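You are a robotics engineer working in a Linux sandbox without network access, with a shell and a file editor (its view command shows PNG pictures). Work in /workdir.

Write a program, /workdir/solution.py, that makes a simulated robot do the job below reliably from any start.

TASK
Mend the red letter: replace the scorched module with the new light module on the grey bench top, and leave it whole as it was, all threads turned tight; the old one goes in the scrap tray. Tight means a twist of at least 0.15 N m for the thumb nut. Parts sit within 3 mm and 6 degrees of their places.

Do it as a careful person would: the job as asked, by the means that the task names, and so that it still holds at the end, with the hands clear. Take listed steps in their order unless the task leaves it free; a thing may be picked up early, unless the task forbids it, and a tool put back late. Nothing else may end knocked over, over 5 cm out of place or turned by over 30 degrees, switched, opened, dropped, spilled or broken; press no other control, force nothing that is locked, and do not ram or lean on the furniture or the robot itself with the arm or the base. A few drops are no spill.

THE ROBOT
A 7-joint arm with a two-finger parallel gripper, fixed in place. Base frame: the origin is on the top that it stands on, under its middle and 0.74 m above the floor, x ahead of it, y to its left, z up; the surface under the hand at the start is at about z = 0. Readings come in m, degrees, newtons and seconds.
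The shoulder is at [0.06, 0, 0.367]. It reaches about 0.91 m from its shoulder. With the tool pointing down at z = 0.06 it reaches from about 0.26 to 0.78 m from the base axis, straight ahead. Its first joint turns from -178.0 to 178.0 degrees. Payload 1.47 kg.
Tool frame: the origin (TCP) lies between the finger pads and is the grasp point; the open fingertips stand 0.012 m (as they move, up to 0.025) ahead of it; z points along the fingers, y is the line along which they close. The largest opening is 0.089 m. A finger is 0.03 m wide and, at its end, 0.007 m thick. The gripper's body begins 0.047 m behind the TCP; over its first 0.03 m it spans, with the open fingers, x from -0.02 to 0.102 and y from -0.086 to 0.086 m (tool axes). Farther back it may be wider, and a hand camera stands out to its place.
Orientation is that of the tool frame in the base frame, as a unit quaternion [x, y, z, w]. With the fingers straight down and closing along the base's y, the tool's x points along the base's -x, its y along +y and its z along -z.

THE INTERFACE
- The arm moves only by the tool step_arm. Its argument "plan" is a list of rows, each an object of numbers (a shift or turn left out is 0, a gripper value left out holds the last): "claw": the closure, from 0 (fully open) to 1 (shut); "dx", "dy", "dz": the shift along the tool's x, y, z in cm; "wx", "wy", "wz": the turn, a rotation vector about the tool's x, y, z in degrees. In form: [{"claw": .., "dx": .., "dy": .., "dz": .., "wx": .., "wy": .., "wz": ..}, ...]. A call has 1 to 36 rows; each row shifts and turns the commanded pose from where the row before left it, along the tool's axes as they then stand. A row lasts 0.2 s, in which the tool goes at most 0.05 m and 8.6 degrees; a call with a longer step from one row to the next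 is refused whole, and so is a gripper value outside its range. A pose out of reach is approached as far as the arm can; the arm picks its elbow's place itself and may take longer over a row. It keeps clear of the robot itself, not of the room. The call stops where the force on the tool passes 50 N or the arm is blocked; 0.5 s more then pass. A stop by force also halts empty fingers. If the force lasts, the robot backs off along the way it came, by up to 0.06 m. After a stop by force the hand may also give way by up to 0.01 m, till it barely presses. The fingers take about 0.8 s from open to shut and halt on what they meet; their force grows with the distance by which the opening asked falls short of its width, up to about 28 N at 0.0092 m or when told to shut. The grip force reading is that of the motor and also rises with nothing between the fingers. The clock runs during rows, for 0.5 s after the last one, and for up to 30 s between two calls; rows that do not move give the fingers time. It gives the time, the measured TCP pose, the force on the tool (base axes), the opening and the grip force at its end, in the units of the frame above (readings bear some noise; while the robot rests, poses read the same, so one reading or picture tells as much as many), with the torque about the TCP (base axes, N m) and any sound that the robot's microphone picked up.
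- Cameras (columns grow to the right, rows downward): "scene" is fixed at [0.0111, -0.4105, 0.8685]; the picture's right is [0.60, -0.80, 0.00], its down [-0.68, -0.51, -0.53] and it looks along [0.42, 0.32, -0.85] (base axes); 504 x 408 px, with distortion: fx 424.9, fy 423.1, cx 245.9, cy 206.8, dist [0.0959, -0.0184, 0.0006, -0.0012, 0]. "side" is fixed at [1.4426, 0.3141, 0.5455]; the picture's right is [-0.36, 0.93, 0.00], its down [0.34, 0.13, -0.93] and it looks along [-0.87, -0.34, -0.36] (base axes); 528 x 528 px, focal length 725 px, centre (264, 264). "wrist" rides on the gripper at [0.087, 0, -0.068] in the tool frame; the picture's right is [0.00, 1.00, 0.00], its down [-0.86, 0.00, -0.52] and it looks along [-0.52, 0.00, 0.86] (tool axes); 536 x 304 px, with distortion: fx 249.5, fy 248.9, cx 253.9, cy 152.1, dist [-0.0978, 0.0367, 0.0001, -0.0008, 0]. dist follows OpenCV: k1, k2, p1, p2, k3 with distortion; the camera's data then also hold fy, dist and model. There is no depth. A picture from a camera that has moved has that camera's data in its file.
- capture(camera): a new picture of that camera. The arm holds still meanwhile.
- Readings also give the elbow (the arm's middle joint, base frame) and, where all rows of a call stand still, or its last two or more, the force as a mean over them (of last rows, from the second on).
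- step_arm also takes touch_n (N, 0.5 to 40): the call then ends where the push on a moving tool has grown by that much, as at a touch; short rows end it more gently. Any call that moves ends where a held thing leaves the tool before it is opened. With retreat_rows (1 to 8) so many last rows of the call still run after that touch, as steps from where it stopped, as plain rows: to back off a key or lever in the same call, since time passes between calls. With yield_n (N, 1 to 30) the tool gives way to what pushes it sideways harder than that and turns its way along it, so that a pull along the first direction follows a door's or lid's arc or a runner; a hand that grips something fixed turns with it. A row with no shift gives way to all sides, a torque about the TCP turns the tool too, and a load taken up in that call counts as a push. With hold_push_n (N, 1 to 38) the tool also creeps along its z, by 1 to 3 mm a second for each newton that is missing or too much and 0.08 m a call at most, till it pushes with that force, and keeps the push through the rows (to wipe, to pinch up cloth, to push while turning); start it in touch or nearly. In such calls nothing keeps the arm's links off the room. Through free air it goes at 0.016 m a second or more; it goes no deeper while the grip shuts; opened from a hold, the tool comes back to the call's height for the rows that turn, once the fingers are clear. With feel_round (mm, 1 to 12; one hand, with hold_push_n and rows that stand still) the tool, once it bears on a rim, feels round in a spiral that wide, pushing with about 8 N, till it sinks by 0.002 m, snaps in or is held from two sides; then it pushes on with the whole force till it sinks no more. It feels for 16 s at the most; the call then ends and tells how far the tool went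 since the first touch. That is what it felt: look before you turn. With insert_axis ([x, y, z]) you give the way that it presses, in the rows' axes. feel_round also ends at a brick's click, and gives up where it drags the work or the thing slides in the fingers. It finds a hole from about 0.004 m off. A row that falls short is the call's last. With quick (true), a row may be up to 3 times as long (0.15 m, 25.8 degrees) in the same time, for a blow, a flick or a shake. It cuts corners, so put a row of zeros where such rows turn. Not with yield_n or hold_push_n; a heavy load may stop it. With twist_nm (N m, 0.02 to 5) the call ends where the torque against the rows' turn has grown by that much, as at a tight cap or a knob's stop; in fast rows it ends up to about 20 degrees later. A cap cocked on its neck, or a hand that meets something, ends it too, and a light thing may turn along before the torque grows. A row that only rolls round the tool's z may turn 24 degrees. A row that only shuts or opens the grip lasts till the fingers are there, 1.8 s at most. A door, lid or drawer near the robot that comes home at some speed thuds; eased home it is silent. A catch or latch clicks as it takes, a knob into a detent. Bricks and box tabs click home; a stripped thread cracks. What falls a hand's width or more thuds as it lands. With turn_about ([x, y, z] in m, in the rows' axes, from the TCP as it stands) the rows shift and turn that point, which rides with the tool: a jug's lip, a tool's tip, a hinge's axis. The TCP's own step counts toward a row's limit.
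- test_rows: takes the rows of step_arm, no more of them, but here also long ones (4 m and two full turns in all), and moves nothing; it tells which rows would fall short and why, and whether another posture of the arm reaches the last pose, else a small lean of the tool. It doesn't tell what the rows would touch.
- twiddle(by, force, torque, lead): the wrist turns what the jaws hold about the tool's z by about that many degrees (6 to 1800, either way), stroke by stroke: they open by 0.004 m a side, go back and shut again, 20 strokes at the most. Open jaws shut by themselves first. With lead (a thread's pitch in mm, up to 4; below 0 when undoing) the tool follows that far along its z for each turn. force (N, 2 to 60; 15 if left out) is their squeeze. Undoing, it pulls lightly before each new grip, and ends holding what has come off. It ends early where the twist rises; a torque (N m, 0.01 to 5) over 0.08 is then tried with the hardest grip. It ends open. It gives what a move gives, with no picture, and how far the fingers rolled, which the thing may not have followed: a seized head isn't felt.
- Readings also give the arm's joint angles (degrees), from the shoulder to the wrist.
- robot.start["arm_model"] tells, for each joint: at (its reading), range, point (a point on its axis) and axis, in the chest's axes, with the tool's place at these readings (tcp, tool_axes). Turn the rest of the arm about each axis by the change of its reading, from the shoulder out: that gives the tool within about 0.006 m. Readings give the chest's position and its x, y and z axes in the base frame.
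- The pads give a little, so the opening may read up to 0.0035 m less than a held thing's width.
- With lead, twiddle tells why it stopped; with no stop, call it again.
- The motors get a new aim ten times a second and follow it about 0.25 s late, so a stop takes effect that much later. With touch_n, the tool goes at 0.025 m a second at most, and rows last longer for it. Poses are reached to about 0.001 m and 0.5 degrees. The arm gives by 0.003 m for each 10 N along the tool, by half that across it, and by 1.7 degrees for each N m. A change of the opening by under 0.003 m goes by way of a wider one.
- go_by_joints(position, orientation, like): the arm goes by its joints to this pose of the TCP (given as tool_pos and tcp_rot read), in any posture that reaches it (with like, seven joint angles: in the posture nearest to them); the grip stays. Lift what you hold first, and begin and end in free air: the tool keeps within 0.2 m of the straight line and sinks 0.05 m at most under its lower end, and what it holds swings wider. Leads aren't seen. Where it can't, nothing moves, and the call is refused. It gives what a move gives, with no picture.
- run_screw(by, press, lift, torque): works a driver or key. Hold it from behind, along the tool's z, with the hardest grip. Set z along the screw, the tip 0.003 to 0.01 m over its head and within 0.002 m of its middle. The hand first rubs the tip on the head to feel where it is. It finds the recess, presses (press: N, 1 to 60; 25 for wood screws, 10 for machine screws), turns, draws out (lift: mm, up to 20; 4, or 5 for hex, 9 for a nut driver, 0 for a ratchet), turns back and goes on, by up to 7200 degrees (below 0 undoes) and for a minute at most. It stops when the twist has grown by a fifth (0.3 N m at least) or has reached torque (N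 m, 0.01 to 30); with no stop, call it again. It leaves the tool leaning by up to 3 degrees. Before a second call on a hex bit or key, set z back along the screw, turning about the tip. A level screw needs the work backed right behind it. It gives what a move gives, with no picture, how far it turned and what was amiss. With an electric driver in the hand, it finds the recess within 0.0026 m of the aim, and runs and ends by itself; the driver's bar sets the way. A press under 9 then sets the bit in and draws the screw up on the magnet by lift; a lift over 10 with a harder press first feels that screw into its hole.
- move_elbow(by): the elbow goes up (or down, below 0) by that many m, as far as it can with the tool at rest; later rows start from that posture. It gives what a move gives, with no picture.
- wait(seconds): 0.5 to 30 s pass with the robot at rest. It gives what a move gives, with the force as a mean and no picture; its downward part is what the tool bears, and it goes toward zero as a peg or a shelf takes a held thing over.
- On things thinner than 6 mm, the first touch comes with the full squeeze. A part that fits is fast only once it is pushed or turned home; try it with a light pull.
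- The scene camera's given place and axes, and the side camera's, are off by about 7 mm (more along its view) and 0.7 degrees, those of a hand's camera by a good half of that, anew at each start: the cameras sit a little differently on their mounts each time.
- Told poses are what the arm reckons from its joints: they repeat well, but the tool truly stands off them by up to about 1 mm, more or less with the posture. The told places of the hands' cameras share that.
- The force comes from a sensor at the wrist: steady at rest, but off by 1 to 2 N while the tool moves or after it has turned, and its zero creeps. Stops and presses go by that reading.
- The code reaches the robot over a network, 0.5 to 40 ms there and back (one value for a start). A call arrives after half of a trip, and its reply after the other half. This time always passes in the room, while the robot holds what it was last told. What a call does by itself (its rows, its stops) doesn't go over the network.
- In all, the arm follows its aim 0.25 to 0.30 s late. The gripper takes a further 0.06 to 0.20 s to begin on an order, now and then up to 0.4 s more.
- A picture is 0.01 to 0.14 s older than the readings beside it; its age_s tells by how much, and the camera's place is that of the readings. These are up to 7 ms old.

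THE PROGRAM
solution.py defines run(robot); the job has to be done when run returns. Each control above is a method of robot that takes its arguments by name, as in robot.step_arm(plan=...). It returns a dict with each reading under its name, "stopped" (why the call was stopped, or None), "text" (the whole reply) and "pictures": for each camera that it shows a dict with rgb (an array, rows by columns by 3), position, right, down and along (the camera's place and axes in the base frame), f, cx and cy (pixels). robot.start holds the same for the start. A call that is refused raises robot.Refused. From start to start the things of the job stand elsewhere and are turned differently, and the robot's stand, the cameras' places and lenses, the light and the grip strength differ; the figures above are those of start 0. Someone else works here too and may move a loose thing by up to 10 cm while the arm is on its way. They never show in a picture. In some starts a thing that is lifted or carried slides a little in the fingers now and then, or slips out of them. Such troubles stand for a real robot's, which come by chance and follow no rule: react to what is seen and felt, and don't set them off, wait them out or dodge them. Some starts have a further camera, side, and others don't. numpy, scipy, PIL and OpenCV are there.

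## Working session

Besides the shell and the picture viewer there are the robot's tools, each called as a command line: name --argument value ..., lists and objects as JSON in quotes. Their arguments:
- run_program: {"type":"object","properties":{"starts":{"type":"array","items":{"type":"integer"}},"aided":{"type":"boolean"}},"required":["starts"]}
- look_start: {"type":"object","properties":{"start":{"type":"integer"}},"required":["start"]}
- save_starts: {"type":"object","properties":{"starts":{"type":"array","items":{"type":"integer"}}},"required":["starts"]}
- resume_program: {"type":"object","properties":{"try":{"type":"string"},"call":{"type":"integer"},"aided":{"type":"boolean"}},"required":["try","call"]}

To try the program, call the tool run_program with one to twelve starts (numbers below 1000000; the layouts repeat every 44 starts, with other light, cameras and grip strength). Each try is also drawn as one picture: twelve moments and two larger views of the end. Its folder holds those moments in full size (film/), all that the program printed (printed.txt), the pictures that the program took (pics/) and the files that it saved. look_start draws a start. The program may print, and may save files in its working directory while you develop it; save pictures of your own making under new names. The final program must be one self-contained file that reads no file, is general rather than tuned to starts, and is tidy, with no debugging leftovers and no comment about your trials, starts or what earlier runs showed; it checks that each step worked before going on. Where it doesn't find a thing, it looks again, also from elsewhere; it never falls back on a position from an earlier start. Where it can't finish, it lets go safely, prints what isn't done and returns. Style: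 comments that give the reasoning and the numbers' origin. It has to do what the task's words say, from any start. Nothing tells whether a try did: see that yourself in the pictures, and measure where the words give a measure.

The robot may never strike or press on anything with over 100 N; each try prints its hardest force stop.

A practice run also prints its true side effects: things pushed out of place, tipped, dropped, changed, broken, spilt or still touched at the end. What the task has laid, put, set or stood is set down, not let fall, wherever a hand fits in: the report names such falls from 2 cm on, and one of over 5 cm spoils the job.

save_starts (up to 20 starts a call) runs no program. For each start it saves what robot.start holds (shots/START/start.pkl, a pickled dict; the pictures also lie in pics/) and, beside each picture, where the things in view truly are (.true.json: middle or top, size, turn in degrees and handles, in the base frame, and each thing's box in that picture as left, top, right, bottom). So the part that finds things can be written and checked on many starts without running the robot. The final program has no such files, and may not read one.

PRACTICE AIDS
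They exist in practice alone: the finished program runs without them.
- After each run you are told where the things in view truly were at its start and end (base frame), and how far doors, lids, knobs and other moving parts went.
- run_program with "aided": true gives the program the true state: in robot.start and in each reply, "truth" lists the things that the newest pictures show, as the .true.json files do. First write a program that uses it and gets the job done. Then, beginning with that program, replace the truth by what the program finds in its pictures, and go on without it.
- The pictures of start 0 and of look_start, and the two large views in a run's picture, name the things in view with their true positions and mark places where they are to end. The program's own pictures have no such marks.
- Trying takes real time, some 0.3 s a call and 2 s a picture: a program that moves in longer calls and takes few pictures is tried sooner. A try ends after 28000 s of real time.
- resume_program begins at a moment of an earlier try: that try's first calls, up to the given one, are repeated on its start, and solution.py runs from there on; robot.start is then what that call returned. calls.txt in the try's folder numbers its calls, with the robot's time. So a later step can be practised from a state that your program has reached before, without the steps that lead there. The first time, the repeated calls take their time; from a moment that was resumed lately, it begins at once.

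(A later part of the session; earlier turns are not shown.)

```bash
cd /workdir && ls && wc -l src/* && cat src/a_head.py src/b_parts.py src/c_view.py
```

```text
dev
log.txt
pics
runs
shots
solution.py
src
start0
  104 src/a_head.py
  187 src/b_parts.py
  155 src/c_view.py
  150 src/d_search.py
  138 src/e_body.py
   54 src/e_room.py
  212 src/f_arm.py
  280 src/g_eyes.py
  252 src/h_hand.py
  279 src/i_job.py
 1811 total
"""Mend the red letter.

The leaflet gives the stack, from the bottom: plaque with two studs, four light
modules in cradles, reflector plate, red shell, two thumb nuts. The program
takes it down to the modules, swaps the scorched one and builds it up again.

Lengths are in m, angles in degrees. A pose is a 4 x 4 matrix in the base frame.
"""
from collections import namedtuple
from copy import copy
from functools import partial

import cv2
import numpy as np
from scipy import ndimage
from scipy.spatial.transform import Rotation


class Trouble(Exception):
    """A step that can't be finished."""


class Lost(Trouble):
    """The thing that was held has left the fingers."""


class OutOfReach(Trouble):
    """The arm can't make the move that was asked."""


# ---------------------------------------------------------------- poses

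def shift(x=0.0, y=0.0, z=0.0):
    pose = np.eye(4)
    pose[:3, 3] = x, y, z
    return pose


def turn(x=0.0, y=0.0, z=0.0):
    """The turn by a rotation vector."""
    pose = np.eye(4)
    pose[:3, :3] = cv2.Rodrigues(np.radians([x, y, z]))[0]
    return pose


def flat(x, y, z, yaw):
    """The pose of a thing that lies level."""
    return shift(x, y, z) @ turn(z=yaw)


def down(x, y, z, yaw):
    """The tool with its fingers down and its camera (tool x) towards yaw."""
    return flat(x, y, z, yaw) @ np.diag([1.0, -1.0, -1.0, 1.0])


def raised(pose, by):
    return shift(z=by) @ pose


def at_height(pose, z):
    return raised(pose, z - pose[2, 3])


def inv(pose):
    return np.linalg.inv(pose)


def apply(pose, points):
    return np.asarray(points, float) @ pose[:3, :3].T + pose[:3, 3]


def yaw_of(pose):
    return np.degrees(np.arctan2(pose[1, 0], pose[0, 0]))


def tilt_of(pose):
    return np.degrees(np.arccos(np.clip(pose[2, 2], -1, 1)))


def wrap(angle):
    return (angle + 180) % 360 - 180


def change(a, b):
    """The shift and the rotation vector, in base axes, that lead from a to b."""
    return b[:3, 3] - a[:3, 3], Rotation.from_matrix(b[:3, :3] @ a[:3, :3].T).as_rotvec(degrees=True)


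def changed(pose, step, rotation=(0, 0, 0)):
    """The pose shifted, and turned about its own origin, in base axes."""
    new = turn(*rotation) @ pose
    new[:3, 3] = pose[:3, 3] + step
    return new


def norm(vectors):
    return np.linalg.norm(vectors, axis=-1)


def apart(a, b):
    """The level distance between two poses."""
    return norm(a[:2, 3] - b[:2, 3])


# ---------------------------------------------------------------- the parts
# Sizes are measured on the parts. The letter's frame has its origin on the bench
# under the middle of the shell, x along the foot of the L and y up its stem.
# Each loose part has its origin in the middle of its underside.

PLAQUE_TOP = 0.010
PLAQUE_X, PLAQUE_Y = (-0.1038, 0.1004), (-0.125, 0.125)
BOARD_WIDTH, BOARD_TOP = 0.048, 0.013
STUDS = ((-0.048, 0.0824), (0.054, -0.074))
STUD_RADIUS, STUD_TOP = 0.003, 0.059
# Cradles: x, y and the direction of the long side.
CRADLES = ((-0.048, 0.038, 90), (-0.048, -0.018, 90), (-0.044, -0.074, 0), (0.011, -0.074, 0))
CRADLE_TOP = 0.017
MODULE_LENGTH, MODULE_WIDTH, MODULE_HEIGHT = 0.036, 0.018, 0.011
PLATE_SEAT, PLATE_WIDTH, PLATE_HEIGHT = 0.024, 0.044, 0.004
LENS_RADIUS, LENS_HOLE_RADIUS = 0.0055, 0.0075
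SHELL_WIDTH, SHELL_HEIGHT = 0.056, 0.040
SHELL_TOP = PLAQUE_TOP + SHELL_HEIGHT
NUT_WIDTH, NUT_HEIGHT, NUT_FACE_RADIUS = 0.023, 0.014, 0.0095
TRAY_LENGTH, TRAY_WIDTH, TRAY_HEIGHT, TRAY_FLOOR = 0.120, 0.090, 0.025, 0.004


def ell(width):
    """The outline of the L with strokes of this width; their middle lines meet at (x, y)."""
    x, y, h = -0.048, -0.074, width / 2
    return np.array([(x - h, y - h), (h - x, y - h), (h - x, y + h),
                     (x + h, y + h), (x + h, h - y), (x - h, h - y)])


def rectangle(xs, ys):
    return np.array([(xs[0], ys[0]), (xs[1], ys[0]), (xs[1], ys[1]), (xs[0], ys[1])])


def oblong(length, width):
    return rectangle((-length / 2, length / 2), (-width / 2, width / 2))


def circle(x, y, radius, count=24):
    angles = np.linspace(0, 2 * np.pi, count, endpoint=False)
    return np.column_stack([x + radius * np.cos(angles), y + radius * np.sin(angles)])


def lifted(outline, z):
    return np.column_stack([outline, np.full(len(outline), z)])


class Shape:
    """A part as points on its edges, with the boxes that hide what is behind them."""

    def __init__(self, spacing):
        self.spacing = spacing
        self.points, self.tangents = np.zeros((0, 3)), np.zeros((0, 3))
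        self.boxes, self.posts = [], []

    def add(self, points, tangents):
        self.points = np.vstack([self.points, points])
        self.tangents = np.vstack([self.tangents, np.broadcast_to(tangents, points.shape)])
        return self

    def line(self, a, b):
        length = norm(b - a)
        count = max(1, int(length / self.spacing))
        return self.add(a + np.outer((np.arange(count) + 1) / (count + 1), b - a), (b - a) / length)

    def loop(self, outline, z):
        corners = lifted(outline, z)
        for a, b in zip(corners, np.roll(corners, -1, axis=0)):
            self.line(a, b)
        return self

    def ring(self, x, y, z, radius, count=16):
        spokes = circle(0, 0, 1, count)
        return self.add(lifted(spokes * radius + (x, y), z), lifted(spokes[:, ::-1] * (-1, 1), 0))

    def post(self, x, y, radius, low, high, count=6):
        """An upright cylinder, whose two edges depend on where it is seen from."""
        self.posts.append((np.array([x, y]), radius, np.linspace(low, high, count)))
        return self

    def solid(self, outline, low, high):
        """A rectangle as one box, or the L as its foot and its stem."""
        for far in (2, 4) if len(outline) == 6 else (2,):
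            self.boxes.append((np.append(outline[0], low), np.append(outline[far], high)))
        return self

    def block(self, outline, low, high):
        return self.loop(outline, low).loop(outline, high).solid(outline, low, high)

    def edges(self, eye):
        points, tangents = [self.points], [self.tangents]
        for middle, radius, heights in self.posts:
            away = eye[:2] - middle
            half = np.arccos(min(1.0, radius / norm(away)))
            for angle in np.arctan2(away[1], away[0]) + np.array([-half, half]):
                foot = middle + radius * np.array([np.cos(angle), np.sin(angle)])
                points.append([(*foot, z) for z in heights])
                tangents.append([(0, 0, 1)] * len(heights))
        return np.vstack(points), np.vstack(tangents)

    def distance(self, pose, points):
        """How far points are from the boxes; below 0 inside one."""
        points = apply(inv(pose), points)
        beyond = [np.maximum(low - points, points - high) for low, high in self.boxes]
        return np.min([norm(np.maximum(b, 0)) + np.minimum(b.max(-1), 0) for b in beyond], axis=0)

    def hides(self, pose, eye, points, grow):
        """Which points can't be seen from the eye, with the boxes grown by that much."""
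        back = inv(pose)
        eye, points = apply(back, eye), apply(back, points)
        rays = points - eye + 1e-12
        hidden = np.zeros(points.shape[:-1], bool)
        for low, high in self.boxes:
            a, b = (low - grow - eye) / rays, (high + grow - eye) / rays
            enter, leave = np.minimum(a, b).max(-1), np.maximum(a, b).min(-1)
            hidden |= (enter < leave) & (enter < 1) & (leave > 0)
        return hidden


class Drum(Shape):
    """The silhouette of a cylinder: its two sides, and the outer half of each end."""

    def __init__(self, radius, height):
        super().__init__(1)
        self.height = height
        self.ring(0, 0, 0, radius).ring(0, 0, height, radius).post(0, 0, radius, 0.2 * height, 0.8 * height, 4)

    def edges(self, eye):
        points, tangents = super().edges(eye)
        side_seen = np.sum(points[:, :2] * (eye - points)[:, :2], 1) > 0
        end_seen = np.where(points[:, 2] > 0, eye[2] > self.height, eye[2] < 0)
        outer = (side_seen != end_seen) | (tangents[:, 2] > 0)
        return points[outer], tangents[outer]


def plaque_shape():
    """The plaque with its circuit board and studs."""
    shape = Shape(0.006).block(rectangle(PLAQUE_X, PLAQUE_Y), 0, PLAQUE_TOP)
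    shape.loop(ell(BOARD_WIDTH), BOARD_TOP).solid(ell(BOARD_WIDTH), PLAQUE_TOP, BOARD_TOP)
    for x, y in STUDS:
        shape.post(x, y, STUD_RADIUS, PLATE_SEAT + 0.008, STUD_TOP - 0.003)
        # The box lies just within the stud, so that it doesn't hide the stud's own edges.
        shape.solid(oblong(1.4 * STUD_RADIUS, 1.4 * STUD_RADIUS) + (x, y), BOARD_TOP, STUD_TOP)
    return shape


def plate_shape():
    shape = Shape(0.004).loop(ell(PLATE_WIDTH), PLATE_HEIGHT).solid(ell(PLATE_WIDTH), 0, PLATE_HEIGHT)
    for x, y, _ in CRADLES:
        shape.ring(x, y, PLATE_HEIGHT, LENS_HOLE_RADIUS, 12)
    return shape


def tray_shape():
    outline, x, y = oblong(TRAY_LENGTH, TRAY_WIDTH), TRAY_LENGTH / 2, TRAY_WIDTH / 2
    shape = Shape(0.008).loop(outline, TRAY_HEIGHT).solid(outline, 0, TRAY_FLOOR)
    for side in (-1, 1):
        shape.solid(oblong(TRAY_FLOOR, TRAY_WIDTH) + (side * (x - TRAY_FLOOR / 2), 0), 0, TRAY_HEIGHT)
        shape.solid(oblong(TRAY_LENGTH, TRAY_FLOOR) + (0, side * (y - TRAY_FLOOR / 2)), 0, TRAY_HEIGHT)
    return shape


MODULE_OUTLINE = oblong(MODULE_LENGTH, MODULE_WIDTH)
PLAQUE, PLATE, TRAY = plaque_shape(), plate_shape(), tray_shape()
SHELL = Shape(0.004).block(ell(SHELL_WIDTH), 0, SHELL_HEIGHT)
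# Of the small parts only the upper face stands out in the hand's shadow.
MODULE = Shape(0.002).loop(MODULE_OUTLINE, MODULE_HEIGHT).solid(MODULE_OUTLINE, 0, MODULE_HEIGHT)
NUT = Shape(1).ring(0, 0, NUT_HEIGHT, NUT_FACE_RADIUS, 32).solid(oblong(NUT_WIDTH, NUT_WIDTH), 0, NUT_HEIGHT)


def tip_reach(gap):
    """How far the fingertips stand ahead of the TCP.

    They ride on links 0.055 long, which gives the stated 0.012 when open and 0.025 at most.
    """
    return np.sqrt(0.055 ** 2 - (gap / 2 - 0.009) ** 2) - 0.030


def finger_shape(gap):
    """The fingers and their knuckles in the tool's frame, as they block the wrist camera."""
    shape, tip = Shape(1), tip_reach(gap)
    for thick, short in ((0.009, 0), (0.014, 0.018), (0.035, 0.038)):
        for side in (-1, 1):
            across = sorted((side * gap / 2, side * (gap / 2 + thick)))
            shape.solid(rectangle((-0.015, 0.015), across), -0.06, tip - short)
    return shape


# ---------------------------------------------------------------- measuring in pictures

class View:
    """A picture with its camera; a wrist picture also knows the tool and the fingers."""

    def __init__(self, picture, mount=np.eye(4), tool=None, gap=0.0):
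        self.rgb = np.asarray(picture["rgb"], np.float32)
        self.smooth = cv2.GaussianBlur(self.rgb, (0, 0), 0.6)
        self.told = shift(*picture["position"])
        axes = np.column_stack([picture["right"], picture["down"], picture["along"]])
        self.told[:3, :3] = Rotation.from_matrix(axes).as_matrix()
        self.pose = self.told @ mount
        self.focal = np.array([picture["f"], picture.get("fy", picture["f"])])
        # The told centre counts from the picture's corner, OpenCV from the first pixel's middle.
        self.centre = np.array([picture["cx"], picture["cy"]]) - 0.5
        self.dist = np.asarray(picture.get("dist", np.zeros(5)), float)
        self.tool = tool
        self.fingers = [] if tool is None else [(finger_shape(gap), tool)]

    @property
    def eye(self):
        return self.pose[:3, 3]

    def tinted(self, measure):
        """The same view, showing a colour measure in shades of grey."""
        view = copy(self)
        view.smooth = np.repeat(np.float32(100 * measure(self.smooth))[..., None], 3, -1)
        return view

    def project(self, points):
        local = (np.asarray(points, float) - self.eye) @ self.pose[:3, :3]
        depth = np.maximum(local[..., 2], 1e-4)
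        # Far outside the picture the lens polynomial would fold points back into it.
        x, y = np.clip(local[..., 0] / depth, -1.5, 1.5), np.clip(local[..., 1] / depth, -1.5, 1.5)
        k1, k2, p1, p2, k3 = self.dist
        r = x * x + y * y
        gain = 1 + r * (k1 + r * (k2 + r * k3))
        bent = np.stack([x * gain + 2 * p1 * x * y + p2 * (r + 2 * x * x),
                         y * gain + 2 * p2 * x * y + p1 * (r + 2 * y * y)], -1)
        return bent * self.focal + self.centre

    def shows(self, points, others=()):
        pixels = self.project(points)
        size = np.array(self.rgb.shape[1::-1])
        seen = ((pixels > 3) & (pixels < size - 4)).all(-1)
        for shape, pose in [*self.fingers, *others]:
            seen[seen] = ~shape.hides(pose, self.eye, points[seen], 0.0012)
        return seen

    def colours(self, pixels):
        grid = pixels.reshape(len(pixels), -1, 2).astype(np.float32)
        found = cv2.remap(self.smooth, grid, None, cv2.INTER_CUBIC, borderMode=cv2.BORDER_REPLICATE)
        return found.reshape(*pixels.shape[:-1], 3)

    def match(self, shape, pose, reach, others=()):
        """Look for the picture's edge across each visible edge point, up to reach pixels off.

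        Gives the points, how many pixels each moves across its edge per m along the base
        axes, and the distance to the picture's edge in pixels (nan where there is none).
        """
        points, tangents = shape.edges(apply(inv(pose), self.eye))
        points, tangents = apply(pose, points), tangents @ pose[:3, :3].T
        seen = self.shows(points, others) & ~shape.hides(pose, self.eye, points, -0.00002)
        points, tangents = points[seen], tangents[seen]
        if not len(points):
            return points, points, np.zeros(0)
        pixels = self.project(points)
        slopes = np.stack([(self.project(points + 1e-5 * axis) - pixels) / 1e-5 for axis in np.eye(3)], -1)
        along = np.einsum("nij,nj->ni", slopes, tangents)
        along /= norm(along)[:, None] + 1e-9
        across = along[:, ::-1] * (1, -1)
        steps = np.arange(-reach - 1, reach + 1.1, 0.5)
        line = pixels[:, None] + steps[:, None] * across[:, None]
        profile = np.mean([self.colours(line + side * along[:, None]) for side in (-1, 0, 1)], axis=0)
        strength = norm(profile[:, 2:] - profile[:, :-2])
        before, here, after = strength[:, :-2], strength[:, 1:-1], strength[:, 2:]
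        steps = steps[2:-2]
        # Grain makes slopes of about 2 grey levels a pixel. Of the steeper ones a near one is
        # preferred, since a part's own edge may run beside a stronger one.
        peaks = (here >= before) & (here > after) & (here > 4)
        merit = peaks * np.sqrt(here) * np.exp(-1.5 * (steps / reach) ** 2)
        best = np.arange(len(points)), merit.argmax(1)
        bend = np.minimum(before[best] - 2 * here[best] + after[best], -1e-6)
        misses = steps[best[1]] + 0.25 * (before[best] - after[best]) / bend
        misses[merit[best] == 0] = np.nan
        return points, np.einsum("ni,nij->nj", across, slopes), misses


def weighted(rows, misses, reach):
    """Rows and right sides for least squares, with stray edges weighted down (Cauchy)."""
    found = ~np.isnan(misses)
    weights = 1 / np.sqrt(1 + (misses[found] / (0.25 * reach)) ** 2)
    return rows[found] * weights[:, None], misses[found] * weights


def motion_rows(points, slopes, origin):
    """How edge points move across their edges for a shift (m) and a turn (degrees) about origin."""
    return np.hstack([slopes, np.radians(np.cross(points - origin, slopes))])


# How far a guess may be off: along x, y, z (m) and about them (degrees).
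FIXED = (1e-6, 1e-6, 1e-6, 1e-4, 1e-4, 1e-4)
LEVEL = (0.02, 0.02, 1e-6, 1e-4, 1e-4, 10)
FREE = (0.01, 0.01, 0.01, 10, 10, 10)


def fit(views, shape, guess, slack=LEVEL, reach=6, others=(), axes=np.eye(3)):
    """The pose that lays the shape's edges on those in the views, and the share that then agree.

    The slack is meant along the given axes; others are the (shape, pose) of things in front.
    """
    pose = guess
    prior = np.kron(np.eye(2), axes.T) / np.array(slack)[:, None]
    for span in np.maximum(2, np.round(reach * 0.8 ** np.arange(10))):
        rows, sides = [prior], [prior @ np.concatenate(change(pose, guess))]
        for view in views:
            points, slopes, misses = view.match(shape, pose, span, others)
            more_rows, more_sides = weighted(motion_rows(points, slopes, pose[:3, 3]), misses, span)
            rows.append(more_rows)
            sides.append(more_sides)
        step = np.linalg.lstsq(np.vstack(rows), np.concatenate(sides), rcond=None)[0]
        pose = changed(pose, step[:3], step[3:])
    misses = np.concatenate([view.match(shape, pose, 2, others)[2] for view in views])
    return pose, np.sum(np.abs(misses) < 0.8) / max(len(misses), 12)


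def calibrate(views, things, mount):
    """How the wrist camera truly sits against its told place, from views of level things.

    Seen from other places and with the wrist rolled other ways, an error of the mount moves
    a thing differently in each view, so the mount and the things' poses can be told apart.
    """
    poses = [pose for _, pose in things]
    # The mount is stated to be off by about 4 mm and 0.4 degrees.
    prior = np.diag(1 / np.array([0.004] * 3 + [0.4] * 3 + list(LEVEL) * len(things)))
    for span in (9, 9, 7, 5, 4, 3, 2, 2, 2):
        rows, sides = [prior], [prior[:, :6] @ np.concatenate(change(mount, np.eye(4)))]
        for view in views:
            for i, (shape, _) in enumerate(things):
                others = [(things[k][0], poses[k]) for k in range(i)]
                points, slopes, misses = view.match(shape, poses[i], span, others)
                block = np.zeros((len(points), len(prior)))
                block[:, :6] = -motion_rows(points, slopes, view.eye) @ np.kron(np.eye(2), view.pose[:3, :3])
                block[:, 6 * i + 6:6 * i + 12] = motion_rows(points, slopes, poses[i][:3, 3])
                more_rows, more_sides = weighted(block, misses, span)
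                rows.append(more_rows)
                sides.append(more_sides)
        step = np.linalg.lstsq(np.vstack(rows), np.concatenate(sides), rcond=None)[0].reshape(-1, 6)
        mount = mount @ shift(*step[0, :3]) @ turn(*step[0, 3:])
        poses = [changed(pose, part[:3], part[3:]) for pose, part in zip(poses, step[1:])]
        for view in views:
            view.pose = view.told @ mount
    return mount, poses
```

```bash
cd /workdir && cat src/e_body.py src/e_room.py src/f_arm.py
```

```text
# ---------------------------------------------------------------- the arm's geometry

SHOULDER = np.array([0.06, 0.0, 0.367])
# The robot's own stand, measured in pictures: the plate under the arm, and the mast on it.
STAND_LOW, STAND_TOP = 0.06, 0.10
STAND = Shape(1).solid(rectangle((-0.14, 0.14), (-0.135, 0.215)), STAND_LOW, STAND_TOP)
MAST, MAST_RADIUS = np.array([-0.095, 0.17]), 0.03
PEDESTAL_RADIUS, COLUMN_RADIUS = 0.115, 0.06
# Joint angles to begin a search from, for a tool straight ahead. Close to the stand only those with
# a rolled forearm reach, as that sets the wrist beside the tool instead of behind it.
POSTURES = np.array([(-swing, 5, swing, 150, roll, 25, 0) for swing, roll in (
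    (0, 0), (25, 15), (50, 40), (20, 60), (40, 85), (10, 100), (25, 125), (10, -40), (10, -80), (10, -120))]
    + [(-114, 57, 81, 171, -93, 56, 0), (-65, 34, 83, 173, 94, -34, 0), (-45, 9, 66, 170, 128, -10, 0)], float)


def hand_balls(gap):
    """The hand as balls: x, y, z in the tool's frame, and radius."""
    finger, knuckle = gap / 2 + 0.010, 0.037 + gap / 3
    return np.array([
        (0, gap / 2, 0.010, 0.016), (0, -gap / 2, 0.010, 0.016),        # fingertips
        (0, finger, -0.015, 0.018), (0, -finger, -0.015, 0.018),
        (0, knuckle, -0.055, 0.020), (0, -knuckle, -0.055, 0.020),
        (0, 0.020, -0.100, 0.038), (0, -0.020, -0.100, 0.038),          # housing
        (0, 0, -0.170, 0.042), (0, 0, -0.245, 0.045),                   # flange and wrist
        (0.088, 0, -0.080, 0.027), (-0.050, 0, -0.100, 0.027)])         # camera, and the box opposite


def bearing(point):
    """Distance and direction of a point from the arm's first axis."""
    x, y = point[:2] - SHOULDER[:2]
    return np.hypot(x, y), np.degrees(np.arctan2(y, x))


def stand_distance(points):
    """How far points are from the robot's fixed parts."""
    ground, z = points[..., :2], points[..., 2]
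    pedestal = np.maximum(norm(ground) - PEDESTAL_RADIUS, z - STAND_LOW)
    # The column widens by 0.03 into the shoulder's housing.
    column = (np.hypot(norm(ground - SHOULDER[:2]), np.maximum(z - SHOULDER[2], 0))
              - COLUMN_RADIUS - np.interp(z, (0.25, 0.33), (0, 0.03)))
    return np.min([STAND.distance(np.eye(4), points), pedestal, column, norm(ground - MAST) - MAST_RADIUS], axis=0)


def crowding(margin, wanted):
    """A cost that is 0 with the wanted margin and 10 with none left."""
    return 10 * np.maximum(1 - margin / wanted, 0) ** 2


def joint_effects(tools, points, axes):
    """How each joint moves the tool; a turn counts as a shift on a lever of 0.3 m."""
    return np.concatenate([np.cross(axes, tools[:, None, :3, 3] - points), 0.3 * axes], -1)


class Body:
    """Kinematics for many postures at once, from the model that the robot gives."""

    def __init__(self, start):
        model = start["arm_model"]
        chest = shift(*start["chest position"])
        chest[:3, :3] = np.transpose(start["chest axes"])
        self.zero, self.limits = np.array(model["at"]), np.array(model["range"])
        self.points = apply(chest, model["point"])
        self.axes = np.array(model["axis"]) @ chest[:3, :3].T
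        self.axes /= norm(self.axes)[:, None]
        tool = shift(*model["tcp"])
        tool[:3, :3] = Rotation.from_matrix(np.transpose(model["tool_axes"])).as_matrix()
        self.tool = chest @ tool

    def forward(self, joints):
        """The tool's poses, and each joint's point and axis."""
        frames = np.tile(np.eye(4), (len(joints), 1, 1))
        points, axes = [], []
        for point, axis, angle in zip(self.points, self.axes, np.radians(joints - self.zero).T):
            points.append(frames[:, :3, :3] @ point + frames[:, :3, 3])
            axes.append(frames[:, :3, :3] @ axis)
            twist = np.zeros((4, 4))
            twist[:3, :3], twist[:3, 3] = np.cross(np.eye(3), axis), np.cross(point, axis)
            angle = angle[:, None, None]
            frames = frames @ (np.eye(4) + np.sin(angle) * twist + (1 - np.cos(angle)) * (twist @ twist))
        return frames @ self.tool, np.stack(points, 1), np.stack(axes, 1)

    def follow(self, joints, goals, rounds):
        """Bring each posture to its goal by the least joint motion, as the arm does in rows."""
        for _ in range(rounds):
            tools, points, axes = self.forward(joints)
            turns = Rotation.from_matrix(goals[:, :3, :3] @ tools[:, :3, :3].transpose(0, 2, 1)).as_rotvec()
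            error = np.hstack([goals[:, :3, 3] - tools[:, :3, 3], 0.3 * turns])
            if norm(error).max() < 0.0003:
                break
            columns = joint_effects(tools, points, axes)
            square = columns.transpose(0, 2, 1) @ columns + 2e-5 * np.eye(6)
            step = np.degrees(columns @ np.linalg.solve(square, error[..., None]))[..., 0]
            joints = joints + step / np.maximum(1, np.abs(step).max(1, keepdims=True) / 30)
        return joints, norm(error)

    def postures(self, goals):
        """For each goal a spread of postures, with the elbow swung and the forearm rolled either way."""
        kinds = np.vstack([POSTURES, POSTURES * (-1, 1, -1, 1, -1, 1, 1)])
        goals, joints = np.repeat(goals, len(kinds), axis=0), np.tile(kinds, (len(goals), 1))
        joints[:, 0] += [bearing(goal[:3, 3])[1] for goal in goals]
        joints[:, 6] = [yaw_of(tool) - yaw_of(goal) for tool, goal in zip(self.forward(joints)[0], goals)]
        joints, _ = self.follow(joints, goals, 14)
        joints[:, 6] = wrap(joints[:, 6])
        return joints.reshape(-1, len(kinds), 7)

    def strain(self, joints, hand, room, by_rows=True):
        """How near each posture comes to a joint's end, to the stand or to things in the room."""
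        tools, points, axes = self.forward(joints)
        elbow = points[:, 3]
        forearm = points[:, None, 4] - np.array([0, 0.08, 0.16, 0.24])[:, None] * axes[:, None, 4]
        middles = np.einsum("nij,kj->nki", tools[:, :3, :3], hand[:, :3]) + tools[:, None, :3, 3]
        middles, radii = np.concatenate([middles, forearm, elbow[:, None]], 1), np.append(hand[:, 3], [0.055] * 5)
        spare = np.minimum(joints - self.limits[:, 0], self.limits[:, 1] - joints).min(1)
        # Walls may stand unseen behind the robot, so the elbow shouldn't stick out backwards.
        ahead = tools[:, :2, 3] - SHOULDER[:2]
        back = -np.sum((elbow[:, :2] - SHOULDER[:2]) * ahead, 1) / norm(ahead)
        # With upper arm and forearm both upright, the tool can't be leant sideways: a singular posture.
        effects = joint_effects(tools, points, axes)
        weakest = np.sqrt(np.abs(np.linalg.eigvalsh(effects.transpose(0, 2, 1) @ effects)[:, 0]))
        return np.max([crowding(spare, 10), by_rows * crowding(weakest, 0.04),
                       crowding((stand_distance(middles) - radii).min(1), 0.02),
                       crowding((room(middles) - radii).min(1) + 0.005, 0.03), crowding(0.25 - back, 0.08),
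                       crowding(elbow[:, 2] - 0.3, 0.22)], axis=0)

    def trace(self, joints, paths, hand, room):
        """Follow a path from each posture: the worst and the mean strain on the way."""
        worst, mean = np.zeros(len(paths)), np.zeros(len(paths))
        joints, lengths = np.array(joints), np.array([len(path) for path in paths])
        for k in range(lengths.max()):
            alive = np.flatnonzero((k < lengths) & (worst < 30))
            if len(alive):
                joints[alive], error = self.follow(joints[alive], np.array([paths[i][k] for i in alive]), 6)
                strain = self.strain(joints[alive], hand, room) + 100 * (error > 0.002)
                worst[alive] = np.maximum(worst[alive], strain)
                mean[alive] += strain / lengths[alive]
        return worst, mean, joints


# ---------------------------------------------------------------- the bench

def plain_patches(view):
    """Number the patches of a picture that are grey and have no edge in them; the rest is 0."""
    logs = np.log(cv2.GaussianBlur(view.rgb, (0, 0), 1.0) + 10)
    slopes = [cv2.Sobel(logs.mean(-1), -1, *order) / 8 for order in ((1, 0), (0, 1))]
    # Shadows change by under 2 % a pixel, the edge of the leaflet's paper by 5 % or more.
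    plain = (np.hypot(*slopes) < 0.022) & (np.ptp(logs, axis=-1) < 0.35)
    plain = cv2.morphologyEx(np.uint8(plain), cv2.MORPH_OPEN, disc(3))
    return cv2.connectedComponents(plain, connectivity=4)[1]


def disc(radius):
    return cv2.getStructuringElement(cv2.MORPH_ELLIPSE, (2 * int(radius) + 1,) * 2)


class Bench:
    """A map round the letter: where the bench is bare, and where tall things may stand."""

    HALF, CELL = 0.7, 0.005
    # The one tall thing is the leaflet, which leans back from its foot at this slope.
    TALL, SLOPE = 0.27, np.radians(62)

    def __init__(self, views, letter):
        self.points = level_grid(letter[:3, 3], self.HALF, self.CELL, 0)
        beside = PLAQUE.distance(letter, self.points)
        bare = np.zeros(beside.shape, bool)
        for view in views:
            # The bench is that plain patch which borders on the plaque.
            seen = view.shows(self.points, [(SHELL, raised(letter, PLAQUE_TOP)), (PLAQUE, letter)])
            columns, rows = np.int32(view.project(self.points[seen]) + 0.5).T
            patches = plain_patches(view)[rows, columns]
            border = patches[(beside[seen] > 0.01) & (beside[seen] < 0.025)]
            bare[seen] |= np.isin(patches, [k for k in np.unique(border) if k and np.mean(border == k) > 0.12])
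        under_stand = STAND.distance(shift(z=-STAND_LOW), self.points)
        self.elbow_room = self.depth(bare & (under_stand > 0))
        # The letter and the stand are known; gaps no wider than the tray hide only low things.
        low = np.uint8(bare | (beside < 0.015) | (under_stand < 0.06))
        low = cv2.morphologyEx(low, cv2.MORPH_CLOSE, disc(0.07 / self.CELL)) > 0
        self.inside_tall = self.depth(~low) - self.depth(low)

    def depth(self, region):
        return cv2.distanceTransform(np.uint8(region), cv2.DIST_L2, 5) * self.CELL

    def at(self, chart, points):
        cells = np.int32((points[..., :2] - self.points[0, 0, :2]) / self.CELL + 0.5).clip(0, len(chart) - 1)
        return chart[cells[..., 1], cells[..., 0]]

    def distance(self, points):
        """About how far points are from the tall things."""
        z, inside = points[..., 2], self.at(self.inside_tall, points)
        return np.maximum(z * np.cos(self.SLOPE) - inside * np.sin(self.SLOPE), z - self.TALL)


# ---------------------------------------------------------------- moving

# Just under what a row may do, and what a call may hold.
ROW_STEP, ROW_TURN, ROW_ROLL, ROWS_PER_CALL = 0.04, 8.0, 23.0, 36
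FULL_GAP = 0.0887
# The arm follows its aim late: after two more rows it stands within 0.1 mm of where it stays.
SETTLE = [{"dz": 0.0}] * 2
# With the TCP this high, the fingers and what they hold pass 0.01 above the letter.
TRAVEL_HEIGHT = 0.105
# Strains up to the first figure leave ample room; beyond the second a move isn't made.
EASY, TOO_TIGHT = 1.0, 9.0

# A way to an option: a path of rows, and then perhaps a change of posture and an onward path.
Plan = namedtuple("Plan", "cost strain option path posture onward", defaults=[None] * 4)


def line(a, b, step=ROW_STEP, angle=ROW_TURN):
    """Evenly spaced poses after a, up to b."""
    way, rotation = change(a, b)
    count = int(max(1, np.ceil(norm(way) / step), np.ceil(norm(rotation) / angle)))
    return [changed(a, way * k / count, rotation * k / count) for k in range(1, count + 1)]


def through(poses, step=ROW_STEP, angle=ROW_TURN):
    return [pose for a, b in zip(poses, poses[1:]) for pose in line(a, b, step, angle)]


def at_least(pose, z):
    return at_height(pose, max(z, pose[2, 3]))


def way_out(pose, height):
    """The path into the open: up to that height, and 0.24 or more from the arm's axis."""
    radius, direction = bearing(pose[:3, 3])
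    outwards = apply(turn(z=direction), (max(0, 0.24 - radius), 0, 0))
    return through([pose, at_least(pose, TRAVEL_HEIGHT), at_least(changed(pose, outwards), height)], 0.02)


def crossings(a, b, last_joint):
    """Ways from a to b: straight, round the arm's axis, or in a wider bow; rolling either way."""
    (near, first), (far, second) = bearing(a[:3, 3]), bearing(b[:3, 3])
    leans = [change(down(0, 0, 0, yaw_of(pose)), pose)[1] for pose in (a, b)]
    short = wrap(yaw_of(b) - yaw_of(a))
    length = norm(b[:3, 3] - a[:3, 3])
    for roll in (short, short - np.copysign(360, short)):
        # The last joint takes up nearly all of a roll, and ends at 175 degrees.
        if abs(last_joint + second - first - roll) > 230:
            continue
        for round_share, bow in ((0, 0), (1, 0), (1, 0.4 * min(length, 0.2))) if length > 0.05 else ((0, 0),):
            count = int(max((1 + round_share) * length / ROW_STEP,
                            (abs(roll) + norm(leans[1] - leans[0])) / ROW_TURN)) + 1
            path = []
            for t in np.arange(1, count + 1) / count:
                radius = near + t * (far - near) + bow * np.sin(np.pi * t)
                angle = np.radians(first + t * (second - first))
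                point = a[:3, 3] + t * (b[:3, 3] - a[:3, 3])
                point[:2] += round_share * (SHOULDER[:2] + radius * np.array([np.cos(angle), np.sin(angle)]) - point[:2])
                path.append(changed(down(*point, yaw_of(a) + t * roll), 0, leans[0] + t * (leans[1] - leans[0])))
            yield path


def rows_along(path):
    rows = []
    for a, b in zip(path, path[1:]):
        step, rotation = change(np.eye(4), inv(a) @ b)
        rows.append(dict(zip(("dx", "dy", "dz", "wx", "wy", "wz"), map(float, (*step * 100, *rotation)))))
    return rows


def opening(gap):
    """The row that asks the fingers for this gap."""
    return {"claw": float(np.clip(1 - gap / FULL_GAP, 0, 1))}


class Arm:
    """The robot's calls, with the readings that they leave."""

    def __init__(self, robot):
        self.robot, self.body = robot, Body(robot.start)
        self.mount = np.eye(4)
        # Balls in the tool's frame for what is held, and the distance of points from the room.
        self.load = np.zeros((0, 4))
        self.room = lambda points: points[..., 2] - Bench.TALL
        self.read(robot.start)

    def read(self, reply):
        self.pose = shift(*reply["tool_pos"])
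        self.pose[:3, :3] = Rotation.from_quat(reply["tcp_rot"]).as_matrix()
        self.joints, self.gap = np.array(reply["joint angles"]), reply["finger_gap"]
        if "left the tool" in (reply["stopped"] or ""):
            raise Lost("what was held slipped out of the fingers")
        return reply["stopped"]

    def run_rows(self, rows, **limits):
        """Gives the reason if the rows were stopped, else None."""
        for first in range(0, len(rows), ROWS_PER_CALL):
            reply = self.robot.step_arm(plan=rows[first:first + ROWS_PER_CALL], **limits)
            stopped = self.read(reply)
            if stopped:
                return stopped
            if "out of reach" in reply["text"]:
                raise OutOfReach("the arm fell short of a pose")
        return None

    def follow(self, path):
        stopped = self.run_rows(rows_along([self.pose, *path]) + SETTLE)
        if stopped:
            raise Trouble(f"the arm was stopped ({stopped})")

    def move(self, *goals, step=ROW_STEP):
        """Go in straight lines through free air."""
        self.follow(through([self.pose, *goals], step))

    def move_exactly(self, goal):
        """The arm goes in steps of 1 mm and 0.5 degrees: correct until the nearest step is reached."""
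        for _ in range(4):
            self.move(goal)
            step, rotation = change(self.pose, goal)
            if np.abs(step[:2]).max() < 0.0005 and abs(rotation[2]) < 0.3:
                break

    def feel(self, goal, force, step=0.002):
        """Go slowly to the goal, or until the push has grown by that force; tells whether it did."""
        return bool(self.run_rows(rows_along([self.pose, *line(self.pose, goal, step)]), touch_n=force))

    def open_to(self, gap):
        if abs(gap - self.gap) > 0.002:
            self.run_rows([opening(gap)])

    def look(self, camera="wrist"):
        picture = self.robot.capture(camera=camera)["pictures"][camera]
        return View(picture, self.mount, self.pose, self.gap) if camera == "wrist" else View(picture)

    def posture_after(self, path):
        joints = self.joints[None]
        for pose in path:
            joints, _ = self.body.follow(joints, pose[None], 8)
        return joints[0]

    def plan_rows(self, options, hand, height):
        """The best way by rows: straight up, across at that height, and down."""
        rise = line(self.pose, at_least(self.pose, height))
        risen, ways = self.posture_after(rise), []
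        for index, (poses, _) in enumerate(options):
            end, work = at_least(poses[0], height), through(poses, 0.02, 15)
            ways += [(index, across + line(end, poses[0]), work) for across in crossings(rise[-1], end, risen[6])]
        if not ways:
            return Plan(np.inf, np.inf)
        worst, mean, _ = self.body.trace([risen] * len(ways), [path + work for _, path, work in ways], hand, self.room)
        costs = worst + mean + [options[index][1] + 0.01 * len(path) for index, path, _ in ways]
        index, path, _ = ways[costs.argmin()]
        return Plan(costs.min(), worst[costs.argmin()], index, rise + path)

    def plan_joints(self, options, hand, height):
        """The best way with a change of posture, which is made in the open at that height."""
        leave = way_out(self.pose, height)
        risen = self.posture_after(leave)
        postures = self.body.postures([poses[0] for poses, _ in options])
        indices = np.repeat(np.arange(len(options)), postures.shape[1])
        # Traced outwards, each posture gives the one from which rows should lead back to it.
        outs = [way_out(poses[0], height) for poses, _ in options]
        _, _, postures = self.body.trace(postures.reshape(-1, 7), [outs[i] for i in indices], hand, self.room)
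        backs = [out[::-1] + through([poses[0], *poses], 0.02, 15) for out, (poses, _) in zip(outs, options)]
        worst, mean, _ = self.body.trace(postures, [backs[i] for i in indices], hand, self.room)

        def room(points):
            return np.minimum(self.room(points), points[..., 2] - SHELL_TOP - NUT_HEIGHT) - 0.02

        for t in np.linspace(0, 1, 16)[1:]:
            worst = np.maximum(worst, self.body.strain(risen + t * (postures - risen), hand, room, by_rows=False))
        swing = np.abs(postures - risen).max(1)
        costs = worst + mean + np.array([cost for _, cost in options])[indices] + EASY + 0.003 * swing
        best = costs.argmin()
        index = indices[best]
        return Plan(costs[best], worst[best], index, leave, postures[best], outs[index][::-1] + options[index][0][:1])

    def go(self, options, limit=TOO_TIGHT):
        """Go to the first pose of the best option, in a posture fit for its further poses.

        An option is a list of poses and a cost for choosing it. Gives the index of the one chosen.
        """
        hand = np.vstack([hand_balls(self.gap), self.load])
        # The arm may place its elbow otherwise than foreseen, or refuse: then plan anew from where it is.
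        for heights in ((0.17, 0.32), (0.22,), (0.27,)):
            plans = [self.plan_rows(options, hand, TRAVEL_HEIGHT)] if len(heights) > 1 else []
            if not plans or plans[0].strain > EASY or plans[0].cost > min(cost for _, cost in options) + 2 * EASY:
                plans += [self.plan_joints(options, hand, height) for height in heights]
            # A cramped posture has to be left, by a way that is no worse than it.
            bound = max(limit, self.body.strain(self.joints[None], hand, self.room)[0] + EASY)
            plans = [plan for plan in plans if plan.strain < bound]
            if plans:
                try:
                    return self.carry_out(min(plans, key=lambda plan: plan.cost))
                except (OutOfReach, self.robot.Refused):
                    continue
        raise OutOfReach("the arm has no room for the move")

    def carry_out(self, plan):
        self.follow(plan.path)
        if plan.posture is not None:
            self.swing(plan.onward[0], plan.posture)
            self.follow(plan.onward)
        return plan.option

    def swing(self, goal, posture):
        orientation = Rotation.from_matrix(goal[:3, :3]).as_quat()
        stopped = self.read(self.robot.go_by_joints(position=goal[:3, 3].tolist(), orientation=orientation.tolist(),
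                                                    like=posture.tolist()))
        if stopped:
            raise Trouble(f"the arm was stopped ({stopped})")
```

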